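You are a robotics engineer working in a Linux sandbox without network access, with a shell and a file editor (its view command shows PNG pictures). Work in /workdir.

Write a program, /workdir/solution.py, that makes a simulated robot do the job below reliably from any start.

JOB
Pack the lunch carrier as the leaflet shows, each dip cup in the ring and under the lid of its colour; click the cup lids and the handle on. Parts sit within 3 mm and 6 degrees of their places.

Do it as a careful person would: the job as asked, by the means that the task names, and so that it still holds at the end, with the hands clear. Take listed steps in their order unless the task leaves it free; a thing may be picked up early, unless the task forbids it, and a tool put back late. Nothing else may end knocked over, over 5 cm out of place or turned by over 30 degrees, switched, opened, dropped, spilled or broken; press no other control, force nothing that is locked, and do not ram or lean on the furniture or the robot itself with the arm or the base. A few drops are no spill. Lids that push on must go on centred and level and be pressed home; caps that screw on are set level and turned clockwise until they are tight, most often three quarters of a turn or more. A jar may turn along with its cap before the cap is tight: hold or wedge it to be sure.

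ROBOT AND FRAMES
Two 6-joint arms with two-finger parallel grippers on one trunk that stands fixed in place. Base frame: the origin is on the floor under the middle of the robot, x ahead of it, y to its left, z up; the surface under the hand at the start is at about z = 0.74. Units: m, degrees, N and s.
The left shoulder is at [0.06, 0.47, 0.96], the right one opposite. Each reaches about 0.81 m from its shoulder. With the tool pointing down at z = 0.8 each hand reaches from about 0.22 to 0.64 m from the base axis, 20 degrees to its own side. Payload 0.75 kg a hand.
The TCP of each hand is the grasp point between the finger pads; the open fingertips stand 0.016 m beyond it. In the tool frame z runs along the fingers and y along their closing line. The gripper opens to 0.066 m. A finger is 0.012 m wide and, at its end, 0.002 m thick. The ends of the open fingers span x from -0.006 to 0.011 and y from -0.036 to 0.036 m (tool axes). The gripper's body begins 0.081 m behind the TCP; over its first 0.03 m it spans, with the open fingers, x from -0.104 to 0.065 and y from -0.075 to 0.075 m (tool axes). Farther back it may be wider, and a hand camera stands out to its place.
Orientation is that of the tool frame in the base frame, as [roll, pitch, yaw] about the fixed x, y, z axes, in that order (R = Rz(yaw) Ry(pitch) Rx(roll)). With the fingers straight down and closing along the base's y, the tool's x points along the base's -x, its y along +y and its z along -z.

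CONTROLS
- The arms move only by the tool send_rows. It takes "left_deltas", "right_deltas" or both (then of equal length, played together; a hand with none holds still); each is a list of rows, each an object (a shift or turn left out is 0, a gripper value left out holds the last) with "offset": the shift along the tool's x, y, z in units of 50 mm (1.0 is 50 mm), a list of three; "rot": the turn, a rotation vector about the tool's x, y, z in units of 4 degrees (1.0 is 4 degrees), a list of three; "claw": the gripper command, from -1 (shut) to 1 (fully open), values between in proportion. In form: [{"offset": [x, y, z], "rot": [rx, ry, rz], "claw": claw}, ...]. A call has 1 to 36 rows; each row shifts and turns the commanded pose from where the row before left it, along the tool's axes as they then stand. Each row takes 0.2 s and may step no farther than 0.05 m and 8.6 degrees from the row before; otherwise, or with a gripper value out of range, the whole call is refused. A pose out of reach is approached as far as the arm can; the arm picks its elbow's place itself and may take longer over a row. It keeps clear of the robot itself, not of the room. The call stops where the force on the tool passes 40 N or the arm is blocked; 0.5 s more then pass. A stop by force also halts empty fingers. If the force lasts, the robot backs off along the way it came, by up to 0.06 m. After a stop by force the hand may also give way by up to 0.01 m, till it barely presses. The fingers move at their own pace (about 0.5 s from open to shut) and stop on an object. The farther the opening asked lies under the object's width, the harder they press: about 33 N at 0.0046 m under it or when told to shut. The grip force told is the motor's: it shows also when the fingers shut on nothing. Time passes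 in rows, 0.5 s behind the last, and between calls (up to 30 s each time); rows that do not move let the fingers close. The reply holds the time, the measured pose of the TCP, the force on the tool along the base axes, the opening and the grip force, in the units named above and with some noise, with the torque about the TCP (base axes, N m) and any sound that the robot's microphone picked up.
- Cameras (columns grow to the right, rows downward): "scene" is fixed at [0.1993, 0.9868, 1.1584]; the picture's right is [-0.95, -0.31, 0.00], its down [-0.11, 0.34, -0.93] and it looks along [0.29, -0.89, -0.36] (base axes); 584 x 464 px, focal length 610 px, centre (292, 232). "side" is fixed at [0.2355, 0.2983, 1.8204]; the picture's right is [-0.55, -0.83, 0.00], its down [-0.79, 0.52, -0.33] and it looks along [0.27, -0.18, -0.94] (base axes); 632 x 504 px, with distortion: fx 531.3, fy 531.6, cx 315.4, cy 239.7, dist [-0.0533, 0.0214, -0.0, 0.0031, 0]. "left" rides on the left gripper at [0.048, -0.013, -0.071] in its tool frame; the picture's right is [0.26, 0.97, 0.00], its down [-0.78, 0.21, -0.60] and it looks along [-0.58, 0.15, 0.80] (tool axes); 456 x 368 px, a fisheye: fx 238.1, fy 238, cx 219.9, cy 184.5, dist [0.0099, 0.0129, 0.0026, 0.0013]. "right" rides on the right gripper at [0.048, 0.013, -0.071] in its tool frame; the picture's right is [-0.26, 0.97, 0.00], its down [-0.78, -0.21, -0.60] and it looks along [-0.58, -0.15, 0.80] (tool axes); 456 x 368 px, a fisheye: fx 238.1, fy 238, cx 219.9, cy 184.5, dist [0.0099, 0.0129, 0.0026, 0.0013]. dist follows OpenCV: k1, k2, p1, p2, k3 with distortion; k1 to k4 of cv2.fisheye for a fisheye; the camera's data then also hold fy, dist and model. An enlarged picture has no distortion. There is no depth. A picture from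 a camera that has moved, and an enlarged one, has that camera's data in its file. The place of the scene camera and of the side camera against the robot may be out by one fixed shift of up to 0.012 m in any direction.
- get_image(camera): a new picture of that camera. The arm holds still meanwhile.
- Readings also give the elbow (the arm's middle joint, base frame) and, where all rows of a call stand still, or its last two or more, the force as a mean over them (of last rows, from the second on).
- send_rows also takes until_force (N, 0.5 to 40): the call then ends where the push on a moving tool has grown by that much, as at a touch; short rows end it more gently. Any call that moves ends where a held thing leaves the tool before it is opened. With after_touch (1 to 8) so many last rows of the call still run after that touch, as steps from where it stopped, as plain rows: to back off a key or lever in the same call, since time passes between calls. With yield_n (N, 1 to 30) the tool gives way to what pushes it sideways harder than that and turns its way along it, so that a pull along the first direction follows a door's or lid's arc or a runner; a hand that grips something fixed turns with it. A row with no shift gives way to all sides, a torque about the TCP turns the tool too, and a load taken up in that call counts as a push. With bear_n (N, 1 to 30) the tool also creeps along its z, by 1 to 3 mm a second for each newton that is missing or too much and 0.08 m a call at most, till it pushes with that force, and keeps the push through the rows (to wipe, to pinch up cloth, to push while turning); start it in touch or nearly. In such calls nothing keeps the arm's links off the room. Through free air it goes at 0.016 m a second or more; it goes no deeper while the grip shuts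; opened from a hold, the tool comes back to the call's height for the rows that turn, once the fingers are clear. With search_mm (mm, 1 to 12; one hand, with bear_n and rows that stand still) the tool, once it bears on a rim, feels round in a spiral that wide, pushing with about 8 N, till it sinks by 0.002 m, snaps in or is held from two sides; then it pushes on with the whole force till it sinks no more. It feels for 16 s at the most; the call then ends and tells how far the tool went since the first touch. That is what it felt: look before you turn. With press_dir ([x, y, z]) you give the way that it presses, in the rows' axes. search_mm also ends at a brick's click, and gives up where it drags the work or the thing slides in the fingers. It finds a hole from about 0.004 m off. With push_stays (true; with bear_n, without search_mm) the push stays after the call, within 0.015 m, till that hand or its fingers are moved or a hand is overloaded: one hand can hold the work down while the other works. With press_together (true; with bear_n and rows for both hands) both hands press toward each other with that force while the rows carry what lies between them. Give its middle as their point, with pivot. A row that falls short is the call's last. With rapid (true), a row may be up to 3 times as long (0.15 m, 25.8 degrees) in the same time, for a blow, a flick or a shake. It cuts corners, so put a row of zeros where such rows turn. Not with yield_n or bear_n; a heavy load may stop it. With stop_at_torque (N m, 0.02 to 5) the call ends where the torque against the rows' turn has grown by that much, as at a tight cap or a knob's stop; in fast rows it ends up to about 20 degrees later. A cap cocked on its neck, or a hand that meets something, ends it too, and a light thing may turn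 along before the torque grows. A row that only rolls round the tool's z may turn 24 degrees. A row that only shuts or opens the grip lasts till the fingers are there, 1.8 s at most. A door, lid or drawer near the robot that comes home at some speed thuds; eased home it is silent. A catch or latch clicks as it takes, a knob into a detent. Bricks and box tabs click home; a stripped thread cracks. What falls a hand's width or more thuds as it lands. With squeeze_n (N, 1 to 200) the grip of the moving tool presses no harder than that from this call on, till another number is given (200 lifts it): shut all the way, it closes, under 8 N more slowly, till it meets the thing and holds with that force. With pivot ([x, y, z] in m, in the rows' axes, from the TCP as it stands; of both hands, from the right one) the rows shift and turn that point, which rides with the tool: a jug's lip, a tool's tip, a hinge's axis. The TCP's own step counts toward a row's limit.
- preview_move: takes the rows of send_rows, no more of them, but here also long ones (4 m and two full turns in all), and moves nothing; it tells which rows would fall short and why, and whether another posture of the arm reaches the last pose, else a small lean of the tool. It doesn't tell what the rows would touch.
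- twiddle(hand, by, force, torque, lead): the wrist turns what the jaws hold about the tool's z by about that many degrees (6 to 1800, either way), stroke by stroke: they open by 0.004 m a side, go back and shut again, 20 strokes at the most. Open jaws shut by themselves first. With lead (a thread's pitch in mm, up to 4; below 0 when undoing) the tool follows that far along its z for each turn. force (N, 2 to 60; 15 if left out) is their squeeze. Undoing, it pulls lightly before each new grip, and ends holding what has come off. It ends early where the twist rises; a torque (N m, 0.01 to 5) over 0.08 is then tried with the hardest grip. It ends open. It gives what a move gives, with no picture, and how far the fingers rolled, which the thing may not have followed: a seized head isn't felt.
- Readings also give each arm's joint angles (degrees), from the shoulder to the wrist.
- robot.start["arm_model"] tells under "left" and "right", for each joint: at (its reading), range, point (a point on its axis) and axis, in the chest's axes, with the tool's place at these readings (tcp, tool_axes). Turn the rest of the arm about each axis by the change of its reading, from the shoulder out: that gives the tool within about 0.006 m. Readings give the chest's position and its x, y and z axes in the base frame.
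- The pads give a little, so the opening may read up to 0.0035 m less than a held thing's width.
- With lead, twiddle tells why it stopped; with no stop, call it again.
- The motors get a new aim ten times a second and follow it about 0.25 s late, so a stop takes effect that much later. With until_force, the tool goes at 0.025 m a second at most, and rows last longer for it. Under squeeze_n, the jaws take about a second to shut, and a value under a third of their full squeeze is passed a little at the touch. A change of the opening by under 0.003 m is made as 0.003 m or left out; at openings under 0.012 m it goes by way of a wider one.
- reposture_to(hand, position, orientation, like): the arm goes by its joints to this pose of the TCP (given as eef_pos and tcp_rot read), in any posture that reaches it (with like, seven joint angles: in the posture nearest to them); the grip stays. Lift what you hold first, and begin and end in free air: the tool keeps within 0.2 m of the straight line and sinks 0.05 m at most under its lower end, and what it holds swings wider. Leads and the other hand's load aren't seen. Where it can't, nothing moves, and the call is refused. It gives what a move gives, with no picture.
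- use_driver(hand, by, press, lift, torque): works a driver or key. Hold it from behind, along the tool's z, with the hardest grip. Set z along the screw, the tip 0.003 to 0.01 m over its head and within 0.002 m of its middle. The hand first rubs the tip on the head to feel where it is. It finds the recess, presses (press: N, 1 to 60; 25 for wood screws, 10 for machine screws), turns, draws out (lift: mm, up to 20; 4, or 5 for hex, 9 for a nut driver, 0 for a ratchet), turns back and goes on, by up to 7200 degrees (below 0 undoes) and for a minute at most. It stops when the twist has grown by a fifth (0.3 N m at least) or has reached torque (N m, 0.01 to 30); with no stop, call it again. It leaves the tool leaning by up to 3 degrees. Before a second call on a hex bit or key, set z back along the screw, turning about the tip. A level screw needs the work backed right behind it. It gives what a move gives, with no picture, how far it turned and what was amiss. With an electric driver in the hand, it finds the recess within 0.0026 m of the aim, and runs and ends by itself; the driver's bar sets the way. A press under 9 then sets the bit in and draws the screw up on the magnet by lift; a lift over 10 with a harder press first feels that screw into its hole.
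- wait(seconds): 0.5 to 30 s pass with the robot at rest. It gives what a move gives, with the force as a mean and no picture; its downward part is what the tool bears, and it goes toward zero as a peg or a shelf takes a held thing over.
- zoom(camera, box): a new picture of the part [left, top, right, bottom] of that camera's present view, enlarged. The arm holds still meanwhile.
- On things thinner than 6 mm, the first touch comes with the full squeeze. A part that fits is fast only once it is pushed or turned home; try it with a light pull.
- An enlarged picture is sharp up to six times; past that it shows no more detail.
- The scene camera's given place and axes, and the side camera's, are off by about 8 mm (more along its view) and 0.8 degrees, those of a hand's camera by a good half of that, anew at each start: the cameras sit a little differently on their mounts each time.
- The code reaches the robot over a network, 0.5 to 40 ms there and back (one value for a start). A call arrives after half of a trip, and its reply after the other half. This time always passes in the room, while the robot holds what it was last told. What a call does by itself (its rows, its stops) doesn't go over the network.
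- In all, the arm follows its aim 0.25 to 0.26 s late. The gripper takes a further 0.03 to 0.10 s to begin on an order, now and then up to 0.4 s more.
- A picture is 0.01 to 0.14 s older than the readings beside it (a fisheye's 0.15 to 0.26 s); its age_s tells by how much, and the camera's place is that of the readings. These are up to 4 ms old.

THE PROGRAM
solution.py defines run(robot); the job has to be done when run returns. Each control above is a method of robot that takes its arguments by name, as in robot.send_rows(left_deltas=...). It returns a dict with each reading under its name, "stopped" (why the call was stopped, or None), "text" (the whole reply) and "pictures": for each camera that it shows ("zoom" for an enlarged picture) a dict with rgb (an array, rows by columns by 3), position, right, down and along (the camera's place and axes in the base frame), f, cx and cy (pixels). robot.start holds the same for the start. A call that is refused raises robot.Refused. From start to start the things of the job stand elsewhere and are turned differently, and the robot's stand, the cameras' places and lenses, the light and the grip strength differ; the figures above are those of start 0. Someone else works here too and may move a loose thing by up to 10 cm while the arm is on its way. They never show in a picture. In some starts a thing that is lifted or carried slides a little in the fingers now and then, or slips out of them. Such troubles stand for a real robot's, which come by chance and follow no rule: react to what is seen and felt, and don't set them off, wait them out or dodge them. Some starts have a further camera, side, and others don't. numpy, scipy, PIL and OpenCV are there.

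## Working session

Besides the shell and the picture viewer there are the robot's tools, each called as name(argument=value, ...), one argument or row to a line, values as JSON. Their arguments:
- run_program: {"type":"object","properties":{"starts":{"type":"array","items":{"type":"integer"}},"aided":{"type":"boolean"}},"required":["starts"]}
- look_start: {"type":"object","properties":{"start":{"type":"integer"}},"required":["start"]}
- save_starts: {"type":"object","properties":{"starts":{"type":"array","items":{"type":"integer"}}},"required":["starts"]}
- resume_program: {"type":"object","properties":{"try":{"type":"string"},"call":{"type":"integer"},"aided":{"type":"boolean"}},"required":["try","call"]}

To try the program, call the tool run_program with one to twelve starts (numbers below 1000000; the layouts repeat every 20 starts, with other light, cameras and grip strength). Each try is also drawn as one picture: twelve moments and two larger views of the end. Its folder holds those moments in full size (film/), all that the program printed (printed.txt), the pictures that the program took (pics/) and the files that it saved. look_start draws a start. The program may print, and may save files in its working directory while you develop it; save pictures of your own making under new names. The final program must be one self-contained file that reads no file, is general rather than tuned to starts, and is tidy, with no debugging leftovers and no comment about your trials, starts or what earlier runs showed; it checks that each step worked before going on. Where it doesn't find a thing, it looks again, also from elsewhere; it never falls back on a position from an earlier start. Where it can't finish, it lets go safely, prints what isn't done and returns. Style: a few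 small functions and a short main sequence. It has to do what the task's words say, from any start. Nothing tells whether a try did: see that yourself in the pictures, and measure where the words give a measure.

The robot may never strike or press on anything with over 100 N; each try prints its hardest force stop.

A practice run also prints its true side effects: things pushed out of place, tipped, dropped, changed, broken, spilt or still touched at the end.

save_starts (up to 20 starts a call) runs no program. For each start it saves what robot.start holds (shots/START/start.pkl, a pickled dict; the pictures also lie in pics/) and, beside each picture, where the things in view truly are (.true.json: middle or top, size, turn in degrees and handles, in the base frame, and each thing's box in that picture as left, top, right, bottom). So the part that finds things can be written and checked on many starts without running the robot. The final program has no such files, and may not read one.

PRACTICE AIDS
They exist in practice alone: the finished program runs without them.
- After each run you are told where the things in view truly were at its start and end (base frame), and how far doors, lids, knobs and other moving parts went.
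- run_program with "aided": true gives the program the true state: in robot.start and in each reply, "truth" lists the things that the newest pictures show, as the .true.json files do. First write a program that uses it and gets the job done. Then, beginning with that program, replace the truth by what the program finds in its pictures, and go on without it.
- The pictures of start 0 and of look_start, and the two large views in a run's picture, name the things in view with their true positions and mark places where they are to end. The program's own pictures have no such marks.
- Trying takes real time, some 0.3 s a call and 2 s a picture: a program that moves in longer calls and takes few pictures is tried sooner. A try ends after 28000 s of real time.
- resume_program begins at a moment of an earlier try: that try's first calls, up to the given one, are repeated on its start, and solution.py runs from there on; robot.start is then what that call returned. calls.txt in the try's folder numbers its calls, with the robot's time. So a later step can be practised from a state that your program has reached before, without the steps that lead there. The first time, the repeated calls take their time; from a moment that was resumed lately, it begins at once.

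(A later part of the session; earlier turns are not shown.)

```bash
cd /workdir/dev; cat e_world.py f_plan.py
```

```text
# ---------------------------------------------------------------- the parts

def pinch(point, yaw=0, tilt=0):
    """The tool with its fingertips at a point, leaning towards its camera's side by tilt."""
    return shift(*point) @ turn(z=yaw) @ turn(y=-tilt) @ DOWN @ shift(*-TIP)


def upturned(height):
    return shift(z=height) @ turn(x=180)


def on_side(radius, middle):
    """A round part lying with its top towards x and this height of it over the origin."""
    return shift(z=radius) @ turn(y=90) @ shift(z=-middle)


@dataclass
class Part:
    outline: callable
    radius: float = 0.0
    colour: str = None
    paint: tuple = (0, 0)           # radius and height of a circle on which the colour shows
    key: callable = None            # a round piece of the outline, for a quick search
    grasps: list = None             # poses of the tool in the part's frame
    width: float = 0.0              # between the fingers
    squeeze: float = 200
    symmetry: int = 15              # a turn by so many degrees leaves it the same
    distance: float = 0.15          # of the camera, for a close look
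    top: callable = None            # what shows of it in its place, if not all
    least: float = 0.62             # share of its outline that has to lie on edges at a close look
    height: float = 0.0             # of a part that is small enough to be turned over
    lying: tuple = ()               # its poses on its side


COLOURS = 'red', 'yellow', 'green'
LYING = shift(z=0.0095) @ turn(x=90) @ shift(z=-BAR)            # the handle on its side
TILTS = 0, 12, 24, 36
POST_GRASPS = [pinch((POST, 0, 0.128), side + a, tilt) for side in (90, -90) for a in (0, -15, 15, -30, 30) for tilt in TILTS]
RIM_GRASPS = [turn(z=a) @ pinch((0, 0.063, 0.033), side, tilt)
              for a in (0, -20, 20, -40, 40) for side in (0, 180) for tilt in TILTS]
BAR_GRASPS = [turn_about(BAR * UP, (roll, 0, 0)) @ pinch((0, 0, 0.046), side, tilt)
              for roll in range(-90, 91, 15) for side in (0, 180) for tilt in (0, -15, 15)]
PARTS = {
    'frame': Part(frame_outline, 0.07, None, (0, 0.06), disc_outline, POST_GRASPS, 0.006, 200, 180, 0.27),
    'lid': Part(lid_outline, 0.064, 'blue', (0.045, 0.01), None, [pinch(0.02 * UP, 0, tilt) for tilt in (*TILTS, 45)],
                0.024, distance=0.2),
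    'handle': Part(handle_outline, 0.085, 'wood', (0.003, BAR), None, BAR_GRASPS, 0.018, 200, 180, 0.22, least=0.48,
                   lying=(LYING, turn(z=180) @ LYING)),
}
for c in 'blue', 'red', 'yellow':
    PARTS[c + ' tin'] = Part(partial(tin_outline, c), 0.07, c, (0.0636, 0.025), rim_outline, RIM_GRASPS, 0.003, 200, 180, 0.23)
for c in COLOURS:
    PARTS[c + ' cup'] = Part(partial(cup_outline, c), 0.017, c, (0.0168, 0.018), None,
                             [pinch(0.014 * UP, 0, tilt) for tilt in TILTS[1:]], 0.0337, 10,
                             top=partial(cup_top_outline, c), height=0.027, lying=(on_side(0.0169, 0.0135),))
    PARTS[c + ' cap'] = Part(partial(cap_outline, c), 0.02, c, (0.01, 0.0105), None,
                             [pinch(0.002 * UP, 0, tilt) for tilt in TILTS], 0.039, 20,
                             least=0.47, height=0.0105, lying=(on_side(0.0197, 0.005),))
LOOSE = list(PARTS)
PARTS.update({side + ' tray': Part(tray_outline) for side in ('left', 'right')})
PARTS.update({c + ' ring': Part(partial(ring_outline, c), 0.021, c, (0.0193, RING)) for c in COLOURS})


def outline_points(outline, T, eye=UP * 9):
    return np.concatenate([piece[0] for piece in placed(outline, T, eye)])


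def turned(name, T):
    """The poses that a part at T may equally be said to have."""
    return [T @ turn(z=a) for a in range(0, 360, PARTS[name].symmetry)]


def stood(T):
    """The pose made upright, about a point a little above its foot."""
    return turn_about(apply(T, 0.025 * UP), lean(T)) @ T


def askew(name, T):
    """Whether a tin or the frame rests on something with one side, as on a tray's rim."""
    return PARTS[name].key is not None and norm(lean(T)) > 4


def fallen(T):
    return T[2, 2] < 0.7


def turning_grasps(height):
    """Grasps for a small part on either end or on its side; the slanting ones serve for a quarter turn."""
    return [end @ pinch(point, 0, tilt) for end in (np.eye(4), upturned(height))
            for point, tilt in (((0, 0, height / 2 - 0.003), 12), ((0.002, 0, height / 2), 50), ((0.004, 0, height / 2), 90))]


# ---------------------------------------------------------------- finding the parts

LOOKOUTS = {'left': [(0.34, 0.26), (0.46, 0.3), (0.56, 0.36), (0.36, 0.08), (0.34, 0.52), (0.48, 0.56), (0.48, 0.16)],
            'right': [(0.34, -0.1), (0.46, -0.15), (0.55, -0.25), (0.32, -0.3), (0.44, -0.36), (0.28, 0.02)]}


def guesses(view, name, floor, upset):
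    """The poses at which a part may rest at this height in a wide picture, the likeliest first."""
    part, found = PARTS[name], []
    if part.colour and not part.key:
        for rest in np.eye(4), *part.lying * (upset or name == 'handle'):
            yaws = range(0, 180, 6) if fallen(rest) or name == 'handle' else [0]
            for x, y, _ in view.patches(part.colour, floor + apply(rest, part.paint[1] * UP)[2]):
                poses = [shift(x, y, floor) @ turn(z=a) @ rest for a in yaws]
                found.append(view.search(part.outline, poses, 0.008 if name == 'handle' else 0.016, level=True))
    else:
        spots = np.array([(x, y, floor) for x in np.arange(0.28, 0.7, 0.1) for y in np.arange(-0.4, 0.7, 0.1)])
        for spot in spots[view.sees(spots)]:
            T, _, score = view.search(part.key or part.outline, [shift(*spot)], 0.06, 25 if part.key else 10, True)
            if score > 0.3:
                poses = [T @ turn(z=a) for a in (range(0, 180, 5) if part.key else range(-8, 9, 2))]
                found.append(view.search(part.outline, poses, 0.003 if part.key else 0.02, 4, True))
    distinct = []
    for T, _, score in sorted(found, key=lambda f: -f[2]):
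        if score > 0.3 and all(norm(T[:2, 3] - other[:2, 3]) > 0.02 for other in distinct):
            distinct.append(T)
    return distinct


def has_colour(view, name, T):
    """Whether a part shows its colour on its near side. A tin seen from straight above shows none."""
    part, eye = PARTS[name], apply(inv(T), view.pose[:3, 3])
    if part.colour not in TYPICAL:
        return True
    points = apply(T, circle(*part.paint, 60)[0])
    near = sorted(points[view.sees(points)], key=lambda point: norm(point - view.pose[:3, 3]))[:12]
    hidden = not near or name.endswith('tin') and norm(eye[:2]) - part.paint[0] < 0.15 * eye[2]
    return not hidden and view.colour_at(np.array(near)) == part.colour


def hollow(view, name, T):
    """Whether the upper end of a small part shows a rim with an inner wall."""
    part = PARTS[name]
    rings = [apply(T, circle(part.radius - inward, part.height, 60)[0]) for inward in np.arange(0.0022, 0.007, 0.0004)]
    return np.percentile(np.ptp(view.sample(view.layers['dark'], view.project(rings)), axis=0), 80) > 0.28


def examine(arm, name, T, span, identify=False):
    """Look closely at a resting part expected within span of T. Gives its pose, or None."""
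    part = PARTS[name]
    view = arm.look(outline_points(part.outline, T), span + 0.004)
    seen, quality, covariance = view.locate(part.outline, [T], span)
    shown = view.sees(outline_points(part.outline, seen, view.pose[:3, 3])).mean()
    if quality < part.least or shown < 0.6 or abs(seen[2, 3] - T[2, 3]) > 0.015:
        return None
    if identify and not has_colour(view, name, seen):
        return None
    if name == 'handle' or askew(name, seen) or fallen(seen):
        return seen
    return stood(arm.learn(seen, covariance, 'tray' in name) if part.key or 'tray' in name else seen)


class Bench:
    """The two arms; where the parts were last seen, where they were taken from, and how they sit in the frame."""

    def __init__(self, robot):
        self.left, self.right = self.arms = Arm(robot, 'left'), Arm(robot, 'right')
        self.places, self.homes, self.stack = {}, {}, {}
        self.upset = set()                  # small parts that may have fallen over

    def other(self, arm):
        return self.right if arm is self.left else self.left

    @property
    def clicked(self):
        return self.left.clicked or self.right.clicked

    def restack(self, F):
        """Note a new pose of the frame, and with it of all that is packed."""
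        self.places.update({name: F @ T for name, T in self.stack.items()})

    def taken(self, T):
        """Whether a known part already stands at this place."""
        return any(norm(T[:2, 3] - place[:2, 3]) < 0.8 * PARTS[name].radius
                   for name, place in self.places.items() if name != 'handle')

    def scan(self, arm, names):
        """Look for these parts from where the arm is."""
        if arm.finger_fit < 0.8:
            arm.find_fingers()
        wide = arm.look()
        if len(self.stack) > 1 and 'frame' in self.places:
            wide.hide(np.concatenate([outline_points(PARTS[name].outline, self.places[name]) for name in self.stack]))
        for name in names:
            wide.pose = arm.pose @ arm.camera
            floor = TABLE + self.stack[name][2, 3] if name in self.stack else TRAY if PARTS[name].colour else TABLE
            likely = lambda T: (T[1, 3] > 0.1) == name.startswith('left') if 'tray' in name else not self.taken(T)
            for T in [*filter(likely, guesses(wide, name, floor, name in self.upset))][:3]:
                seen = examine(arm, name, T, 0.006, identify=True)
                if seen is not None:
                    ray, rise = seen[:3, 3] - wide.pose[:3, 3], 0 if askew(name, seen) else (T - seen)[2, 3]
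                    self.places[name] = shift(*ray * rise / ray[2]) @ seen      # brought to rest along the line of sight
                    break

    def find(self, arm, names):
        """Look for these parts from one place after another, till all are found."""
        self.other(arm).park()
        arm.grip(OPEN)
        for x, y in LOOKOUTS[arm.side]:
            missing = [name for name in names if name not in self.places]
            if missing or arm.finger_fit < 0.8:
                arm.travel(shift(x, y, 1.05) @ DOWN)
                self.scan(arm, missing)

    def survey(self):
        """Find all the parts; each arm begins with its tray, which tells it how its camera leans."""
        left = ['frame', 'blue tin', 'red tin', 'red cap'] + [c + ' cup' for c in COLOURS]
        for arm, names in (self.left, left), (self.right, [name for name in LOOSE if name not in left]):
            self.find(arm, [arm.side + ' tray'])
            self.find(arm, names)

    def locate(self, name):
        for arm in self.arms[::-1] if name in self.homes and self.homes[name][1, 3] < 0 else self.arms:
            if name not in self.places:
                self.find(arm, [name])
        if name not in self.places:
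            raise Failed(f'the {name} was not found')
        return self.places[name]

    def find_carrier(self):
        """Look for the carrier anew, by the topmost of its large parts."""
        top = [name for name in self.stack if name == 'frame' or name in SEATS][-1]
        old = {name: self.places.pop(name) for name in self.stack}
        try:
            T = min(turned(top, self.locate(top)), key=lambda T: norm(angles(T @ inv(old[top]))))
        finally:
            self.places.update(old)
        self.restack(T @ inv(self.stack[top]))


# ---------------------------------------------------------------- planning

HAND_POINTS = np.array([[0, -0.075, -0.081], [0, 0.075, -0.081], [0, -0.075, -0.11], [0, 0.075, -0.11], [0, 0, -0.1],
                        [0.065, 0, -0.071], [-0.104, 0, -0.11], [-0.104, 0, -0.15], [-0.05, 0, -0.13],
                        *(circle(0.045, z, 8)[0][k] for z in (-0.15, -0.2, -0.25) for k in range(8))])


def clearance(T, gap, points):
    """How far these points, the table and the robot's base lie outside a hand at T, whose body is taken a little larger."""
    x, y, z = apply(inv(T), points).T
    back, y = TIP[2] - z, abs(y)
    fingers = [y - gap / 2 - 0.002 - np.minimum(0.44 * back, 0.03), x - 0.0083 - 0.2 * back, -0.0015 - 0.35 * back - x, -back]
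    rail = [y - 0.083, abs(x) - 0.04, 0.087 - back]
    cameras = [y - 0.043, x - 0.073, -0.112 - x, 0.086 - 0.08 * x - back]
    outside = np.min([np.max(box + [back - top], 0) for box, top in ((fingers, 0.1), (rail, 0.3), (cameras, 0.18))])
    x, _, z = apply(T, HAND_POINTS).T
    return min(outside, z.min() - TABLE - 0.008, np.maximum(x - 0.18, z - 0.92).min())


def strain(arm, T, lift, gap, obstacles, least=0.002):
    """How awkward it is for an arm to be at a pose, back off from it and rise by lift; infinite if it cannot."""
    scrapes = T[2, 3] < TABLE + 0.04 and abs(T[2, 1]) > 0.15
    if scrapes or not all(map(arm.reaches, (T, shift(z=lift) @ T, arm.above(T)))):
        return np.inf
    room = min(clearance(T, gap, obstacles), clearance(T @ shift(z=-0.05), OPEN, obstacles))
    twist, slant = abs(arm.joints(T)[[3, 5]]).max(), np.degrees(np.arccos(np.clip(-T[2, 2], -1, 1)))
    stretch = norm(arm.wrist(shift(z=lift) @ T))
    cost = 100 * stretch + 1000 * max(0, stretch - 0.57) + 0.1 * max(0, twist - 100) + 0.5 * slant + 2000 * max(0, 0.012 - room)
    return cost if room > least else np.inf


def layout(bench):
    """The trays' middles, the middle of the gap between them, and the x of the table's near edge."""
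    trays = np.array([bench.locate(side + ' tray')[:3, 3] for side in ('left', 'right')])
    return trays, trays.mean(0), trays[:, 0].mean() - 0.215


def obstacles(bench, *ignored):
    """Points on the parts as they stand, and on the leaflet behind the trays."""
    gap = layout(bench)[1]
    points = [[gap + (0.2 + 0.42 * z, y, z) for y in np.arange(-0.2, 0.21, 0.02) for z in np.arange(0, 0.27, 0.02)]]
    for name, T in bench.places.items():
        if name not in ignored:
            points += [outline_points(PARTS[name].outline, T), T[None, :3, 3][:int(PARTS[name].radius > 0)]]
    return np.concatenate(points)


def plan(bench, name, goals, lift, *ignored):
    """The least awkward way to bring a part to one of these poses: (arm, name, its pose, grasp, goal), or None."""
    part, points, ways = PARTS[name], obstacles(bench, name, *ignored), []
    starts = turned(name, bench.locate(name))
    turning = part.height and (fallen(starts[0]) or fallen(goals[0]))
    for arm, grasp in product(bench.arms, turning_grasps(part.height) if turning else part.grasps):
        put = [strain(arm, goal @ grasp, lift, part.width + 0.007, points) for goal in goals]
        if min(put) < np.inf:
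            take = [strain(arm, T @ grasp, 0.04, part.width + 0.016, points, -0.004) for T in starts]
            lever = abs(np.cross(grasp[:3, 1], apply(grasp, TIP))[2])       # by which its weight twists it in the fingers
            ways.append((min(put) + min(take) + 600 * lever, arm, name, starts[np.argmin(take)], grasp, goals[np.argmin(put)]))
    cost, *way = min(ways, key=lambda w: w[0], default=[np.inf])
    return way if cost < np.inf else None


def relay_spots(bench, name):
    """Free places at which both arms can take a part, the easiest first."""
    part, points = PARTS[name], obstacles(bench, name)
    near = lambda spots: np.maximum(*(reach(arm, spots) for arm in bench.arms))
    spots = free_spots(bench, name, 0.04, near)[:450:3]
    costs = [sum(min(strain(arm, T @ grasp, 0.04, part.width + 0.016, points)
                     for T in turned(name, spot) for grasp in part.grasps) for arm in bench.arms) for spot in spots]
    return [spots[k] for k in np.argsort(costs)[:8] if costs[k] < np.inf]


def plan_turn(bench, arm, name):
    """A way to stand a fallen part on its foot; or else to lay it ready for that; or else to bring it into the open."""
    part, points = PARTS[name], obstacles(bench, name)
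    spots = free_spots(bench, name, 0.05, lambda spots: abs(reach(arm, spots) - 0.42))[:600:15]
    stands = [spot @ turn(z=a) for spot in spots for a in range(0, 360, 30)]
    next_grasp = part.lying[0] @ turning_grasps(part.height)[1]
    sides = [T @ part.lying[0] for T in stands if strain(arm, T @ next_grasp, 0.04, part.width + 0.016, points) < np.inf]
    for goals in stands, sides, [T @ upturned(part.height) for T in stands]:
        way = goals and plan(bench, name, goals, 0.035)
        if way:
            return way
    raise Failed(f'the {name} cannot be turned')


def free_spots(bench, name, room, cost):
    """Level places for a part with so much room around it, the cheapest first."""
    trays, gap, edge = layout(bench)
    grid = np.array([(x, y) for x in np.arange(0.28, gap[0] + 0.15, 0.01) for y in gap[1] + np.arange(-0.4, 0.41, 0.01)])
    grid = grid[grid[:, 0] > edge + PARTS[name].radius + 0.015]
    space = cKDTree(obstacles(bench, name)[:, :2]).query(grid)[0] - PARTS[name].radius
    on_tray = (abs(grid[:, None] - trays[:, :2]) < (0.17, 0.155)).all(2).any(1)
    costs = cost(grid) + 10 * np.maximum(0, room - space)
    return [shift(*grid[k], TRAY if on_tray[k] else TABLE) for k in np.argsort(costs) if space[k] > 0.4 * room]


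def reach(arm, spots):
    return norm(spots - arm.shoulder[:2], axis=1)


def lookout(eye, target, avoided):
    """A pose from which a hand sees a target between its fingers, clear of these points."""
    ray, options = unit([-0.018, 0, -0.016] - eye.camera[:3, 3]), []
    for swing, tilt, distance in product((0, -15, 15, -30, 30), (0, -10, 10, 20), (0.27, 0.3, 0.34)):
        T = (shift(*target) @ turn(z=swing - np.copysign(90, eye.shoulder[1])) @ turn(y=-tilt) @ DOWN
             @ shift(*-(eye.camera[:3, 3] + distance * ray)))
        if eye.reaches(T):
            crowding = 2000 * max(0, 0.04 - clearance(T, OPEN, avoided))
            options.append((0.5 * abs(swing) + abs(tilt) + 300 * distance + crowding, T))
    if not options:
        raise Failed('the carrier cannot be watched')
    return min(options, key=lambda o: o[0])[1]
```

```bash
cd /workdir/dev; cat g_steps.py; cat z_dbg.py; cat mk.sh
```

```text
# ---------------------------------------------------------------- handling

def hover_over(arm, name, T, tool):
    """Bring the camera to a good view of a part, with the tool turned like this."""
    part, tool = PARTS[name], tool.copy()
    ahead = arm.camera[:3, 3] + part.distance * np.array([-0.28, 0, 0.96])
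    tool[:3, 3] = apply(T, part.paint[1] * UP) - tool[:3, :3] @ (ahead * [1, 0, 1])
    arm.travel(arm.drawn_in(tool, 0.58))


def holds(arm, name):
    """Shut the fingers, and tell whether they stop on this part."""
    part = PARTS[name]
    arm.grip(0, squeeze_n=part.squeeze)
    return part.width - min(0.005, 0.6 * part.width) < arm.gap < part.width + 0.004


def pick_up(bench, arm, name, T, grasp):
    part = PARTS[name]
    bench.other(arm).park()
    arm.grip(OPEN)
    hover_over(arm, name, T, T @ grasp)
    if 'frame' not in bench.stack or norm((T - bench.places['frame'])[:2, 3]) > 0.07:
        bench.homes[name] = T
    del bench.places[name]
    T = examine(arm, name, T, 0.02)
    if T is None:
        raise Failed(f'the {name} is not where it was')
    room = clearance(T @ grasp, part.width + 0.016, obstacles(bench))
    if room < -0.007 or not arm.reaches(shift(z=0.03) @ T @ grasp, 0.597):
        bench.places[name] = T
        raise Failed(f'the {name} has to be taken in another way')
    arm.move(T @ grasp @ shift(z=-0.05))
    arm.grip(part.width + np.clip(0.008 + room, 0.009, 0.016))
    T, quality, _ = arm.look(outline_points(part.outline, T), 0.006).refine(part.outline, T, 0.002)
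    if quality < 0.45:
        raise Failed(f'the {name} has moved')
    arm.move(T @ grasp @ shift(z=-0.04 if name == 'frame' else -0.025), 0.012)
    arm.move(T @ grasp, 0.01, adapt=False)
    if not holds(arm, name):
        raise Failed(f'the fingers missed the {name}')
    arm.load, arm.held = name, inv(arm.pose) @ T
    arm.move(shift(z=0.04) @ arm.pose, 0.012)


def let_go(arm):
    arm.grip(arm.gap + 0.009)
    arm.load = None
    arm.move(arm.pose @ shift(z=-0.05), 0.015)


def set_down(bench, arm, goal):
    """Stand the held part at a place. It may have slid or hang askew, and then comes to stand where its foot is."""
    name, tool = arm.load, goal @ inv(arm.held)
    arm.travel(shift(z=0.045) @ tool)
    with suppress(Failed):
        aside = (goal - track(arm, arm, 0.015))[:2, 3]
        tool = shift(*aside, apply(goal @ inv(arm.held) - tool, TIP)[2]) @ tool
    arm.move(shift(z=0.018) @ tool, 0.012)
    arm.move(shift(z=-0.002) @ tool, 0.008, adapt=False)
    let_go(arm)
    seen = examine(arm, name, goal, 0.025)
    if seen is not None:
        bench.places[name] = seen


def fetch(bench, name, goals, lift, *ignored):
    """Pick a part up so that it can be brought to one of its goals; the other arm passes it on if need be."""
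    way = plan(bench, name, goals, lift, *ignored)
    for spot in () if way else relay_spots(bench, name):
        passing = plan(bench, name, turned(name, spot), 0.035)
        if passing:
            pick_up(bench, *passing[:-1])
            set_down(bench, passing[0], passing[-1])
            way = plan(bench, name, goals, lift, *ignored)
            break
    if not way:
        raise Failed(f'no arm can bring the {name} to its place')
    pick_up(bench, *way[:-1])
    return way[0], way[-1]


def carry(bench, name, spots):
    set_down(bench, *fetch(bench, name, [T for spot in spots for T in turned(name, spot)], 0.035))


def track(arm, eye, span=None, outline=None):
    """Measure by this or the other arm's camera where the held part is; it may have tipped in the fingers."""
    outline, T = outline or PARTS[arm.load].outline, arm.pose @ arm.held
    span = span or (0.002 if eye is arm else 0.005)
    view = eye.look(outline_points(outline, T), span + 0.006)
    arm.hide_fingers(view)
    T, quality, _ = view.locate(outline, [T], span) if span > 0.003 else view.refine(outline, T, 0.001)
    if quality < 0.55:
        tipped = [arm.pose @ turn_about(TIP, a) @ arm.held for a in product(range(-10, 11, 5), range(-10, 11, 5), (-5, 0, 5))]
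        other, better, _ = view.locate(outline, tipped, max(span, 0.008))
        if better > max(quality + 0.05, 0.5):
            T, quality = other, better
    if quality < 0.75 * PARTS[arm.load].least:
        raise Failed(f'the {arm.load} is not seen in the hand')
    arm.held = inv(arm.pose) @ T
    return T


def see_past(arm, eye, outline, poses, span, tilt):
    """Measure a thing past the part that an arm holds over it."""
    view = eye.look(outline_points(outline, poses[0]), span + 0.004)
    arm.hide_fingers(view)
    view.hide(outline_points(PARTS[arm.load].outline, arm.pose @ arm.held, view.pose[:3, 3]))
    T, quality, covariance = view.locate(outline, poses, span, tilt) if span > 0.003 else view.refine(outline, poses[0], span)
    if quality < 0.4:
        raise Lost(f'the place for the {arm.load} is not seen')
    return T, covariance


def descend(arm, eye, goal, height, adapt=False):
    """Lower the held part to so high over its goal. Gives the miss, as a camera sees it."""
    arm.move(shift(z=height) @ goal @ inv(arm.held), 0.01, adapt)
    return inv(shift(z=height) @ goal) @ track(arm, eye)


def steer(arm, eye, goal, height, within):
    """Descend till the part is in line. The joints go true only one way, so each try starts from above."""
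    for attempt in range(6):
        if attempt:
            arm.move(shift(z=0.014) @ arm.pose, 0.012, adapt=False)
        miss = descend(arm, eye, goal, height, adapt=True)
        if norm(miss[:2, 3]) < within and norm(angles(miss)) < 1.5:
            break


def proud(name, miss):
    """How far the highest side of a part stands over its place."""
    return miss[2, 3] + PARTS[name].radius * norm(miss[:2, 2])


def settle(arm, eye, goal, within):
    """Ease the held part into its seat, and let go of it."""
    tool = goal @ inv(arm.held)
    for height in 0.003, 0, -0.002:
        arm.move(shift(z=height) @ tool, 0.006, adapt=False)
        arm.stir(1.0)
        if arm.clicked or proud(arm.load, inv(goal) @ track(arm, eye, outline=PARTS[arm.load].top)) < within:
            return let_go(arm)
    raise Failed(f'the {arm.load} does not slip into place')


def confirm(bench, eye, name, goal, within):
    """Check that a part which has been let go sits at its goal, and count it as packed."""
    outline = PARTS[name].top or PARTS[name].outline
    T, quality, _ = eye.look(outline_points(outline, goal), 0.008).locate(outline, [goal], 0.004, 3)
    if quality < 0.75 * PARTS[name].least:
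        bench.places[name] = goal
        raise Failed(f'the {name} is not seen at its place')
    bench.places[name], miss = T, inv(goal) @ T
    if norm(miss[:2, 3]) > 0.008 or proud(name, miss) > within:
        raise Failed(f'the {name} does not sit well')
    bench.stack[name] = inv(bench.places['frame']) @ goal


def press(arm, touch):
    """Push down with the shut fingertips, from a pose in which they just touch, till it clicks."""
    arm.grip(0, squeeze_n=200)
    arm.move(shift(z=0.02) @ touch)
    arm.move(shift(z=0.008) @ touch, 0.012)
    with suppress(Failed):
        arm.move(touch, 0.01, adapt=False)
        for _ in range(10):
            if not arm.clicked:
                arm.send([shift(z=-0.006) @ arm.command])
    arm.move(shift(z=0.02) @ touch, 0.01)


def click_on(bench, name, tips):
    """Look closely at a part and press it home. One that does not click has to be put on anew."""
    T = bench.places[name]
    arm, tip = min(product(bench.arms, tips), key=lambda way: 1000 * norm(way[0].wrist(T @ way[1])) + abs(way[0].joints(T @ way[1])[5]))
    bench.other(arm).park()
    arm.grip(OPEN)
    hover_over(arm, name, T, T @ tip)
    T = examine(arm, name, T, 0.008)
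    if T is None:
        raise Lost(f'the {name} is not where it was put')
    press(arm, stood(T) @ tip)
    if not arm.clicked:
        del bench.stack[name]
        raise Failed(f'the {name} was not heard to click')


def inspect(bench, name):
    """Look down on a small part from close by, to tell how it lies. Gives the arm that is nearest to it."""
    part, T = PARTS[name], bench.locate(name)
    middle = apply(T, part.height / 2 * UP)
    arm = min(bench.arms, key=lambda arm: norm(middle - arm.shoulder))
    bench.other(arm).park()
    arm.grip(OPEN)
    hover_over(arm, name, T, turn(z=heading(middle - arm.shoulder)) @ DOWN)
    view, spot = arm.look(middle[None], 0.05), shift(*middle[:2], TRAY) @ turn(z=heading(T[:, 2]))
    options = [spot], [spot @ turn(z=a) @ part.lying[0] for a in range(-90, 90, 10)]
    T, quality, _ = max((view.locate(part.outline, poses, 0.02, 1) for poses in options), key=lambda fit: fit[1])
    del bench.places[name]
    if quality < part.least:
        raise Failed(f'the {name} is not where it fell')
    wrong_end = not fallen(T) and hollow(view, name, T) != name.endswith('cup')
    bench.places[name] = T @ upturned(part.height) if wrong_end else T
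    return arm


def stand_up(bench, name):
    """Bring a small part that fell over back on its foot, a quarter turn at a time."""
    for _ in range(7):
        arm = inspect(bench, name)
        if not fallen(bench.places[name]):
            return bench.upset.remove(name)
        way = plan_turn(bench, arm, name)
        pick_up(bench, *way[:-1])
        set_down(bench, way[0], way[-1])
    raise Failed(f'the {name} does not come to stand')


def recover(bench):
    """Free the hands after a failure: put back what is still held, and withdraw."""
    for arm in sorted(bench.arms, key=lambda arm: arm.load is not None):
        if arm.load and holds(arm, arm.load):
            arm.move(shift(z=max(0, CRUISE - arm.pose[2, 3])) @ arm.pose, 0.012, adapt=False)
            homes, points = turned(arm.load, bench.homes[arm.load]), obstacles(bench)
            set_down(bench, arm, min(homes, key=lambda T: strain(arm, T @ inv(arm.held), 0.04, arm.gap, points, -1)))
        elif arm.load or arm.pose[2, 3] < CRUISE - 0.02:
            let_go(arm)
        arm.park()
        arm.anchor()


# ---------------------------------------------------------------- the steps of the leaflet

def place_frame(bench, name):
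    """Pass the cups and their lids to the left arm, and stand the frame where both arms can work on it."""
    left, right, gap = bench.left, bench.right, layout(bench)[1]
    for small in [f'{c} {kind}' for kind in ('cup', 'cap') for c in COLOURS]:
        if bench.locate(small)[1, 3] < gap[1] + 0.11:
            cost = lambda spots: abs(reach(left, spots) - 0.42) + 5 * np.maximum(0, gap[1] + 0.19 - spots[:, 1])
            carry(bench, small, free_spots(bench, small, 0.04, cost)[:1])
    cost = lambda spots: 4 * np.maximum(0, reach(left, spots) - 0.53) + reach(right, spots)
    goals = [T for T in free_spots(bench, name, 0.03, cost) if T[2, 3] == TABLE]
    for _ in range(3):
        miss = inv(goals[0]) @ bench.locate(name)
        if norm(miss[:2, 3]) < 0.02 and abs(wrap(heading(miss[:, 0]), 180)) < 12 and not askew(name, miss):
            bench.stack[name] = np.eye(4)
            return
        carry(bench, name, goals[:1])
    raise Failed('the frame does not come to stand between the arms')


def watch(bench, arm, goal):
    """Have the other hand's camera measure the frame and the part held over it. Gives the goal as it sees it."""
    eye, F = bench.other(arm), bench.places['frame']
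    hand = np.concatenate([apply(T, HAND_POINTS) for T in (arm.pose, goal @ inv(arm.held))])
    eye.grip(OPEN)
    eye.travel(lookout(eye, apply(F, 0.15 * UP), hand))
    track(arm, eye, 0.025)
    outline = partial(stack_outline, [name for name in bench.stack if name in SEATS])
    bench.restack(stood(eye.learn(*see_past(arm, eye, outline, [F @ turn(z=a) for a in (0, -3, 3, -6, 6)], 0.025, 4))))
    track(arm, eye, 0.012)
    return bench.places['frame'] @ inv(F) @ goal


def lower_on(bench, name):
    """Lower a tin, the lid or the handle on to the carrier while the other hand's camera watches."""
    mouth = {'lid': 0.008, 'handle': POST_TOP - SEATS['handle']}.get(name, POST_TOP - EAR - SEATS[name])
    arm, goal = fetch(bench, name, turned(name, bench.places['frame'] @ shift(z=SEATS[name])), mouth + 0.045)
    arm.travel(shift(z=mouth + 0.045) @ goal @ inv(arm.held))
    eye, goal = bench.other(arm), watch(bench, arm, goal)
    descend(arm, eye, goal, mouth + 0.025, adapt=True)
    steer(arm, eye, goal, mouth + 0.006, 0.001 if name == 'handle' else 0.0016)
    for height in np.arange(mouth - 0.008, 0.005, -0.035):
        if proud(name, descend(arm, eye, goal, height)) > 0.012:
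            raise Failed(f'the {name} is caught on its way down')
    settle(arm, eye, goal, 0.005)
    confirm(bench, eye, name, goal, 0.006 if name == 'handle' else 0.003)
    eye.park()


def find_rings(bench):
    """Look into the yellow tin for the rings that are not yet known."""
    arm, tin = bench.left, bench.places['yellow tin']
    bench.right.park()
    arm.grip(OPEN)
    hover_over(arm, 'yellow tin', tin, turn(z=heading(tin[:3, 3] - arm.shoulder)) @ DOWN)
    tin = examine(arm, 'yellow tin', tin, 0.02)
    if tin is None:
        raise Lost('the yellow tin is not where it was')
    bench.restack(tin @ inv(bench.stack['yellow tin']))
    view = arm.look(outline_points(rim_outline, tin))
    poses = [tin @ turn(z=a) @ shift(RING_CIRCLE, 0, TIN_FLOOR) for a in range(0, 360, 2)]
    for name in [c + ' ring' for c in COLOURS if c + ' ring' not in bench.stack]:
        ring = PARTS[name]
        T = max(poses, key=lambda T: view.painted(apply(T, circle(*ring.paint, 40)[0]), ring.colour))
        seen, quality, _ = view.refine(ring.outline, T, 0.002)
        if quality < 0.5 or not has_colour(view, name, seen):
            raise Failed(f'the {name} was not found')
        bench.places[name], bench.stack[name] = T, inv(bench.places['frame']) @ T


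def filled_ring_outline(colour, eye):
    return only(ring_outline(colour, eye), clear_of(eye, 0.017, 0, 0.027)) + cup_top_outline(colour, eye)


def centre_on(bench, name, wide, fine, seat):
    """Set a cup into its ring, or a lid on its cup, by the hand's own camera. Gives the arm and the place.

    wide, fine: outlines of what lies below, to find it and to measure it.
    """
    colour = PARTS[name].colour
    if colour + ' ring' not in bench.stack:
        find_rings(bench)
    goals = [bench.places[colour + ' ring'] @ shift(z=seat) @ turn(z=a) for a in (0, -12, 12, -24, 24)]
    arm, goal = fetch(bench, name, goals, 0.07, colour + ' ring', colour + ' cup')
    arm.travel(shift(z=0.07) @ goal @ inv(arm.held))
    track(arm, arm, 0.008)
    for outline, span, height, within in (wide, 0.012, 0.028 + seat, 0.01), (fine, 0.002, 0.01, 0.0012):
        below = partial(placed, partial(outline, colour), shift(z=-seat))
        goal[:3, 3] = see_past(arm, arm, below, [goal], span, 0.5)[0][:3, 3]
        steer(arm, arm, goal, height, within)
    settle(arm, arm, goal, 0.005)
    return arm, goal


def seat_cup(bench, name):
    arm, goal = centre_on(bench, name, ring_outline, ring_outline, 0)
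    confirm(bench, arm, name, goal, 0.006)


def cap_cup(bench, name):
    if name not in bench.stack and not bench.clicked:
        arm, goal = centre_on(bench, name, filled_ring_outline, cup_top_outline, CAP_SEAT)
        confirm(bench, arm, name, goal, 0.006)
        press(arm, bench.places[name] @ pinch(0.0105 * UP))
    if not bench.clicked:
        click_on(bench, name, [pinch(0.0105 * UP, yaw) for yaw in range(0, 360, 30)])


def fit_handle(bench, name):
    if name not in bench.stack and not bench.clicked:
        lower_on(bench, name)
    if not bench.clicked:
        click_on(bench, name, [pinch((BAR + 0.009) * UP, yaw) for yaw in (90, -90)])


STEPS = {'frame': place_frame, 'blue tin': lower_on, 'red tin': lower_on, 'yellow tin': lower_on,
         **{c + ' cup': seat_cup for c in COLOURS}, **{c + ' cap': cap_cup for c in COLOURS},
         'lid': lower_on, 'handle': fit_handle}


def attempt(bench, step, *arguments):
    """Do a step; after a failure, clear up and try it again. Tells whether it was done."""
    trouble = None
    bench.left.clicked = bench.right.clicked = False
    for _ in range(8):
        try:
            if trouble:
                recover(bench)
                bench.upset |= {name for name in bench.homes if PARTS[name].height and name not in bench.places}
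                for name in sorted(bench.upset):
                    stand_up(bench, name)
            if isinstance(trouble, Lost):
                bench.find_carrier()
            step(bench, *arguments)
            return True
        except (Failed, bench.left.robot.Refused, LookupError, ValueError) as failure:
            trouble = failure
            print(f'Trouble: {failure}.')
    return False


def run(robot):
    bench, todo = Bench(robot), list(STEPS)
    attempt(bench, Bench.survey)
    while todo and attempt(bench, STEPS[todo[0]], todo[0]):
        del todo[0]
    attempt(bench, recover)
    print('Not done: ' + ', '.join(todo) if todo else 'The carrier is packed.')


# ================= development harness
import pickle,time,sys,traceback,os
np.set_printoptions(precision=1,suppress=True,linewidth=220)
TRUE={'left tray':'rice and adobo tray','right tray':'carrier lid tray','frame':'carrier frame','lid':'carrier lid','handle':'carrier handle','blue tin':'blue rice tin','red tin':'red adobo tin','yellow tin':'yellow dip tin',**{c+' cup':c+' dip cup' for c in COLOURS},**{c+' cap':c+' cup lid' for c in COLOURS}}
class Dbg: calls=0; t=0; n=0; fits=[]; truth={}; out=None; cur=None
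def log(*a):
    if Dbg.out is None: Dbg.out=open('log.txt','w')
    _pr(f'[{Dbg.calls} {Dbg.t:.0f}s]',*a,file=Dbg.out,flush=True)
class Rob:
    def __init__(s,r): s.r=r; s.start=r.start; s.Refused=r.Refused
    def __getattr__(s,k):
        def f(**kw):
            Dbg.calls+=1; r=getattr(s.r,k)(**kw); Dbg.t=r.get('t',Dbg.t)
            for t in r.get('truth',[]): Dbg.truth[t['name']]=t
            for key in r:
                if ('sound' in key or 'heard' in key) and r[key]: log('   SOUND',key,repr(r[key]))
            if 'heard' in r['text']: log('   HEARD',r['text'][r['text'].index('heard'):][:100])
            for key in r:
                if 'reach' in key: log('   SHORT',r[key])
            if k=='reposture_to': log('   ANCHOR')
            if r.get('stopped'): log('   STOPPED',r['stopped'])
            if Dbg.n<0: log(r['text'])
            return r
        return f
def pz(T): return f'{T[:3,3]*1e3} yaw {heading(T[:,0]):.1f} lean {lean(T)[:2]}'
def tru(name):
    t=Dbg.truth.get(TRUE.get(name))
    return f"| true {np.array(t['centre'])*1e3} yaw {t['yaw']} tilt {t['tilt']} foot {t['foot_top_z']}" if t else ''
def caller(skip=('locate','refine','fit','_fit','_locate','_refine','_move','settle','travel','f','wrapper')):
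    f=sys._getframe(2); names=[]
    while f and len(names)<2:
        if f.f_code.co_name not in skip: names.append(f)
        f=f.f_back
    return names
_f=View.fit
_l=View.locate; _r=View.refine
def _locate(self,outline,poses,*a,**k): return _fit(self,outline,poses[0],_l(self,outline,poses,*a,**k))
def _refine(self,outline,T,*a,**k): return _fit(self,outline,T,_r(self,outline,T,*a,**k))
def _fit(self,outline,T,r):
    c=caller(); loc=c[0].f_locals
    name=loc.get('name') or getattr(loc.get('arm'),'load',None) or ''
    if c[0].f_code.co_name=='see_past': name='frame' if c[1].f_code.co_name=='watch' else name.replace('cup','ring').replace('cap','cup')
    Dbg.n+=1
    log(f'  fit#{Dbg.n} {c[0].f_code.co_name}<{c[1].f_code.co_name} {name} q {r[1]:.2f} {pz(r[0])} moved {(r[0][:3,3]-T[:3,3])*1e3} sd {np.sqrt(np.diag(r[2]))[:3]*1e3}',tru(name))
    im=self.picture['rgb'].copy(); im[self.free==0]=im[self.free==0]//2+np.uint8([0,0,50])
    for k,_,px,n in self.trace(outline,r[0]):
        for p in px:
            if abs(p).max()<3000: cv2.circle(im,tuple(int(v) for v in np.round(p*16)),12,(0,255,255),-1,cv2.LINE_AA,4)
    cv2.putText(im,f'{Dbg.n} {c[0].f_code.co_name} {name} {r[1]:.2f}',(3,14),0,.5,(255,0,255),1,cv2.LINE_AA)
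    cv2.imwrite(f'f{Dbg.n:04d}.jpg',im[...,::-1],[1,88])
    Dbg.fits.append(dict(n=Dbg.n,call=Dbg.calls,who=c[0].f_code.co_name,name=name,pose=self.pose,free=np.packbits(self.free),T0=T,T=r[0],q=r[1],cov=r[2],pic={k:v for k,v in self.picture.items() if k!='rgb'},jpg=cv2.imencode('.jpg',self.picture['rgb'],[1,95])[1]))
    return r
View.locate=_locate; View.refine=_refine
_m=Arm.move; Dbg.moves=[]
def _move(self,T,*a,**k):
    q0=self.joints(self.read)
    try: _m(self,T,*a,**k)
    finally:
        Dbg.moves.append(dict(arm=self.side,load=self.load,a=a,k=k,q0=q0,goal=self.joints(self.as_read(T)),cmd=self.command is not None and self.joints(self.command),q=self.joints(self.read),side=Dbg.side,call=Dbg.calls))
        c=caller(); log(f' move {self.side[0]} {c[0].f_code.co_name} to {T[:3,3]*1e3} miss {(self.pose[:3,3]-T[:3,3])*1e3} {norm(angles(inv(T)@self.pose)):.1f}deg q {self.joints(self.read)[3:].round()} F {self.force} gap {self.gap*1e3:.1f}')
Arm.move=_move
_g=Arm.grip
def _grip(self,*a,**k): _g(self,*a,**k); log(f' grip {self.side[0]} {a} gap {self.gap*1e3:.1f} force',self.reply[self.side+'_gripper_force'])
Arm.grip=_grip
_p=plan
def plan(bench,name,goals,*a):
    t=time.process_time(); w=_p(bench,name,goals,*a); Dbg.cur=name
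    log(f'plan {name} {time.process_time()-t:.1f}s',w and f'{w[0].side} start {pz(w[2])} axis {w[3][:3,2].round(2).tolist()} goal {pz(w[4])} clear {clearance(w[2]@w[3],PARTS[name].width+.016,obstacles(bench,name,*a[1:]))*1e3:.0f} {clearance(w[4]@w[3],PARTS[name].width+.007,obstacles(bench,name,*a[1:]))*1e3:.0f}'); return w
_s=Arm.send; Dbg.wr=[]
def _send(self,*a,**k):
    f=sys._getframe(1); Dbg.side=f.f_locals.get('side')
    try: _s(self,*a,**k)
    finally:
        if self.command is not None: Dbg.wr.append(dict(arm=self.side,load=self.load,cmd=self.joints(self.command),q=self.joints(self.read),F=self.force,M=np.array(self.reply[self.side+'_ft_torque']),who=f.f_code.co_name))
        if f.f_code.co_name=='press': t=f.f_locals['touch']; log('   PRESS',(self.pose[:3,3]-t[:3,3])*1e3,angles(self.pose@inv(t)),'F',self.force,tru(Dbg.cur))
Arm.send=_send
_st=descend
def descend(arm,eye,goal,height,*a,**k):
    m=_st(arm,eye,goal,height,*a,**k); log(f'   MISS {arm.load} h {height*1e3:.0f}',m[:3,3]*1e3,angles(m)); return m
_cf=confirm
def confirm(bench,eye,name,goal,within):
    try: _cf(bench,eye,name,goal,within)
    finally:
        if name in bench.places: miss=inv(goal)@bench.places[name]; log('CONFIRM',name,miss[:3,3]*1e3,angles(miss),f'proud {proud(name,miss)*1e3:.1f}')
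_h=hollow
def hollow(view,name,T):
    part=PARTS[name]
    rings=[apply(T,circle(part.radius-inward,part.height,60)[0]) for inward in np.arange(0.0022,0.007,0.0004)]
    r=_h(view,name,T); log('HOLLOW',name,r,np.percentile(np.ptp(view.sample(view.layers['dark'],view.project(rings)),axis=0),[50,80,95])*100,tru(name)); return r
def save(bench,k):
    pickle.dump(dict(ver=1,calls=Dbg.calls,places=bench.places,stack=bench.stack,homes=bench.homes,k=k,arms=[{a:v for a,v in arm.__dict__.items() if a not in('robot','wide','reply')}|{'pic':arm.wide.picture} for arm in bench.arms]),open(f'state{k}.pkl','wb'))
def restore(robot,f):
    S=pickle.load(open(f,'rb')); bench=Bench.__new__(Bench); bench.places,bench.stack=S['places'],S['stack']; arms=[]; bench.homes=S.get('homes',{}); bench.upset=set()
    for d in S['arms']:
        a=Arm.__new__(Arm); a.__dict__.update(d); a.robot=robot; a.clicked=False; a.mount=None; a.friction=d.get('friction',np.array([0.15, 1.0, 0.45, 0.15, 0.2, 0.2])); a.wide=View(d['pic'],np.eye(4)); a.reply=robot.start; arms.append(a)
        if not S.get('ver'): a.command=None; a.sag,a.friction=np.array([[0, 1.25, -0.6, 0, 0.35, 0], [0.15, 0.95, 0.5, 0.15, 0.25, 0.2]])
    bench.left,bench.right=bench.arms=tuple(arms); Dbg.calls=S['calls']; return bench,S['k']
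_pr=print
def print(*a): _pr(*a); log('PRINT',*a, traceback.format_exc().splitlines()[-8:-1:3] if sys.exc_info()[0] else '')
def run(robot):
    robot=Rob(robot); bench,first=restore(robot,RESUME) if RESUME else (Bench(robot),0)
    try:
        for k,(step,*args) in enumerate([(Bench.survey,)]+[(s,n) for n,s in STEPS.items()]):
            if k<first: continue
            if k>=LAST: k-=1; break
            log(f'STEP {k}',step.__name__,args,f'cpu {time.process_time():.0f}'); save(bench,k)
            if not attempt(bench,step,*args): print('NOT DONE',k,args); break
        save(bench,k+1)
        if LAST==99: attempt(bench,recover)
        if 'extra' in globals(): extra(bench)
        log('END')
    except Exception as e:
        log('ERROR',traceback.format_exc()); print('step',k,repr(e))
    pickle.dump(Dbg.wr,open('wr.pkl','wb')); pickle.dump(Dbg.moves,open('moves.pkl','wb')); pickle.dump(Dbg.fits,open('fits.pkl','wb'))
#!/bin/bash
# mk.sh [state file|None] [last step]
cd /workdir/dev; cat a_geom.py b_shapes.py c_view.py d_arm.py e_world.py f_plan.py g_steps.py z_dbg.py $3 > ../solution.py
if [ -n "$1" ] && [ "$1" != None ]; then echo "RESUME='/workdir/runs/$1'" >> ../solution.py; python -c "import pickle;print('call',pickle.load(open('/workdir/runs/$1','rb'))['calls'])"; else echo "RESUME=None" >> ../solution.py; fi
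echo "LAST=${2:-99}" >> ../solution.py; cd /tmp; python -c "import sys;sys.path.insert(0,'/workdir');import solution"
```

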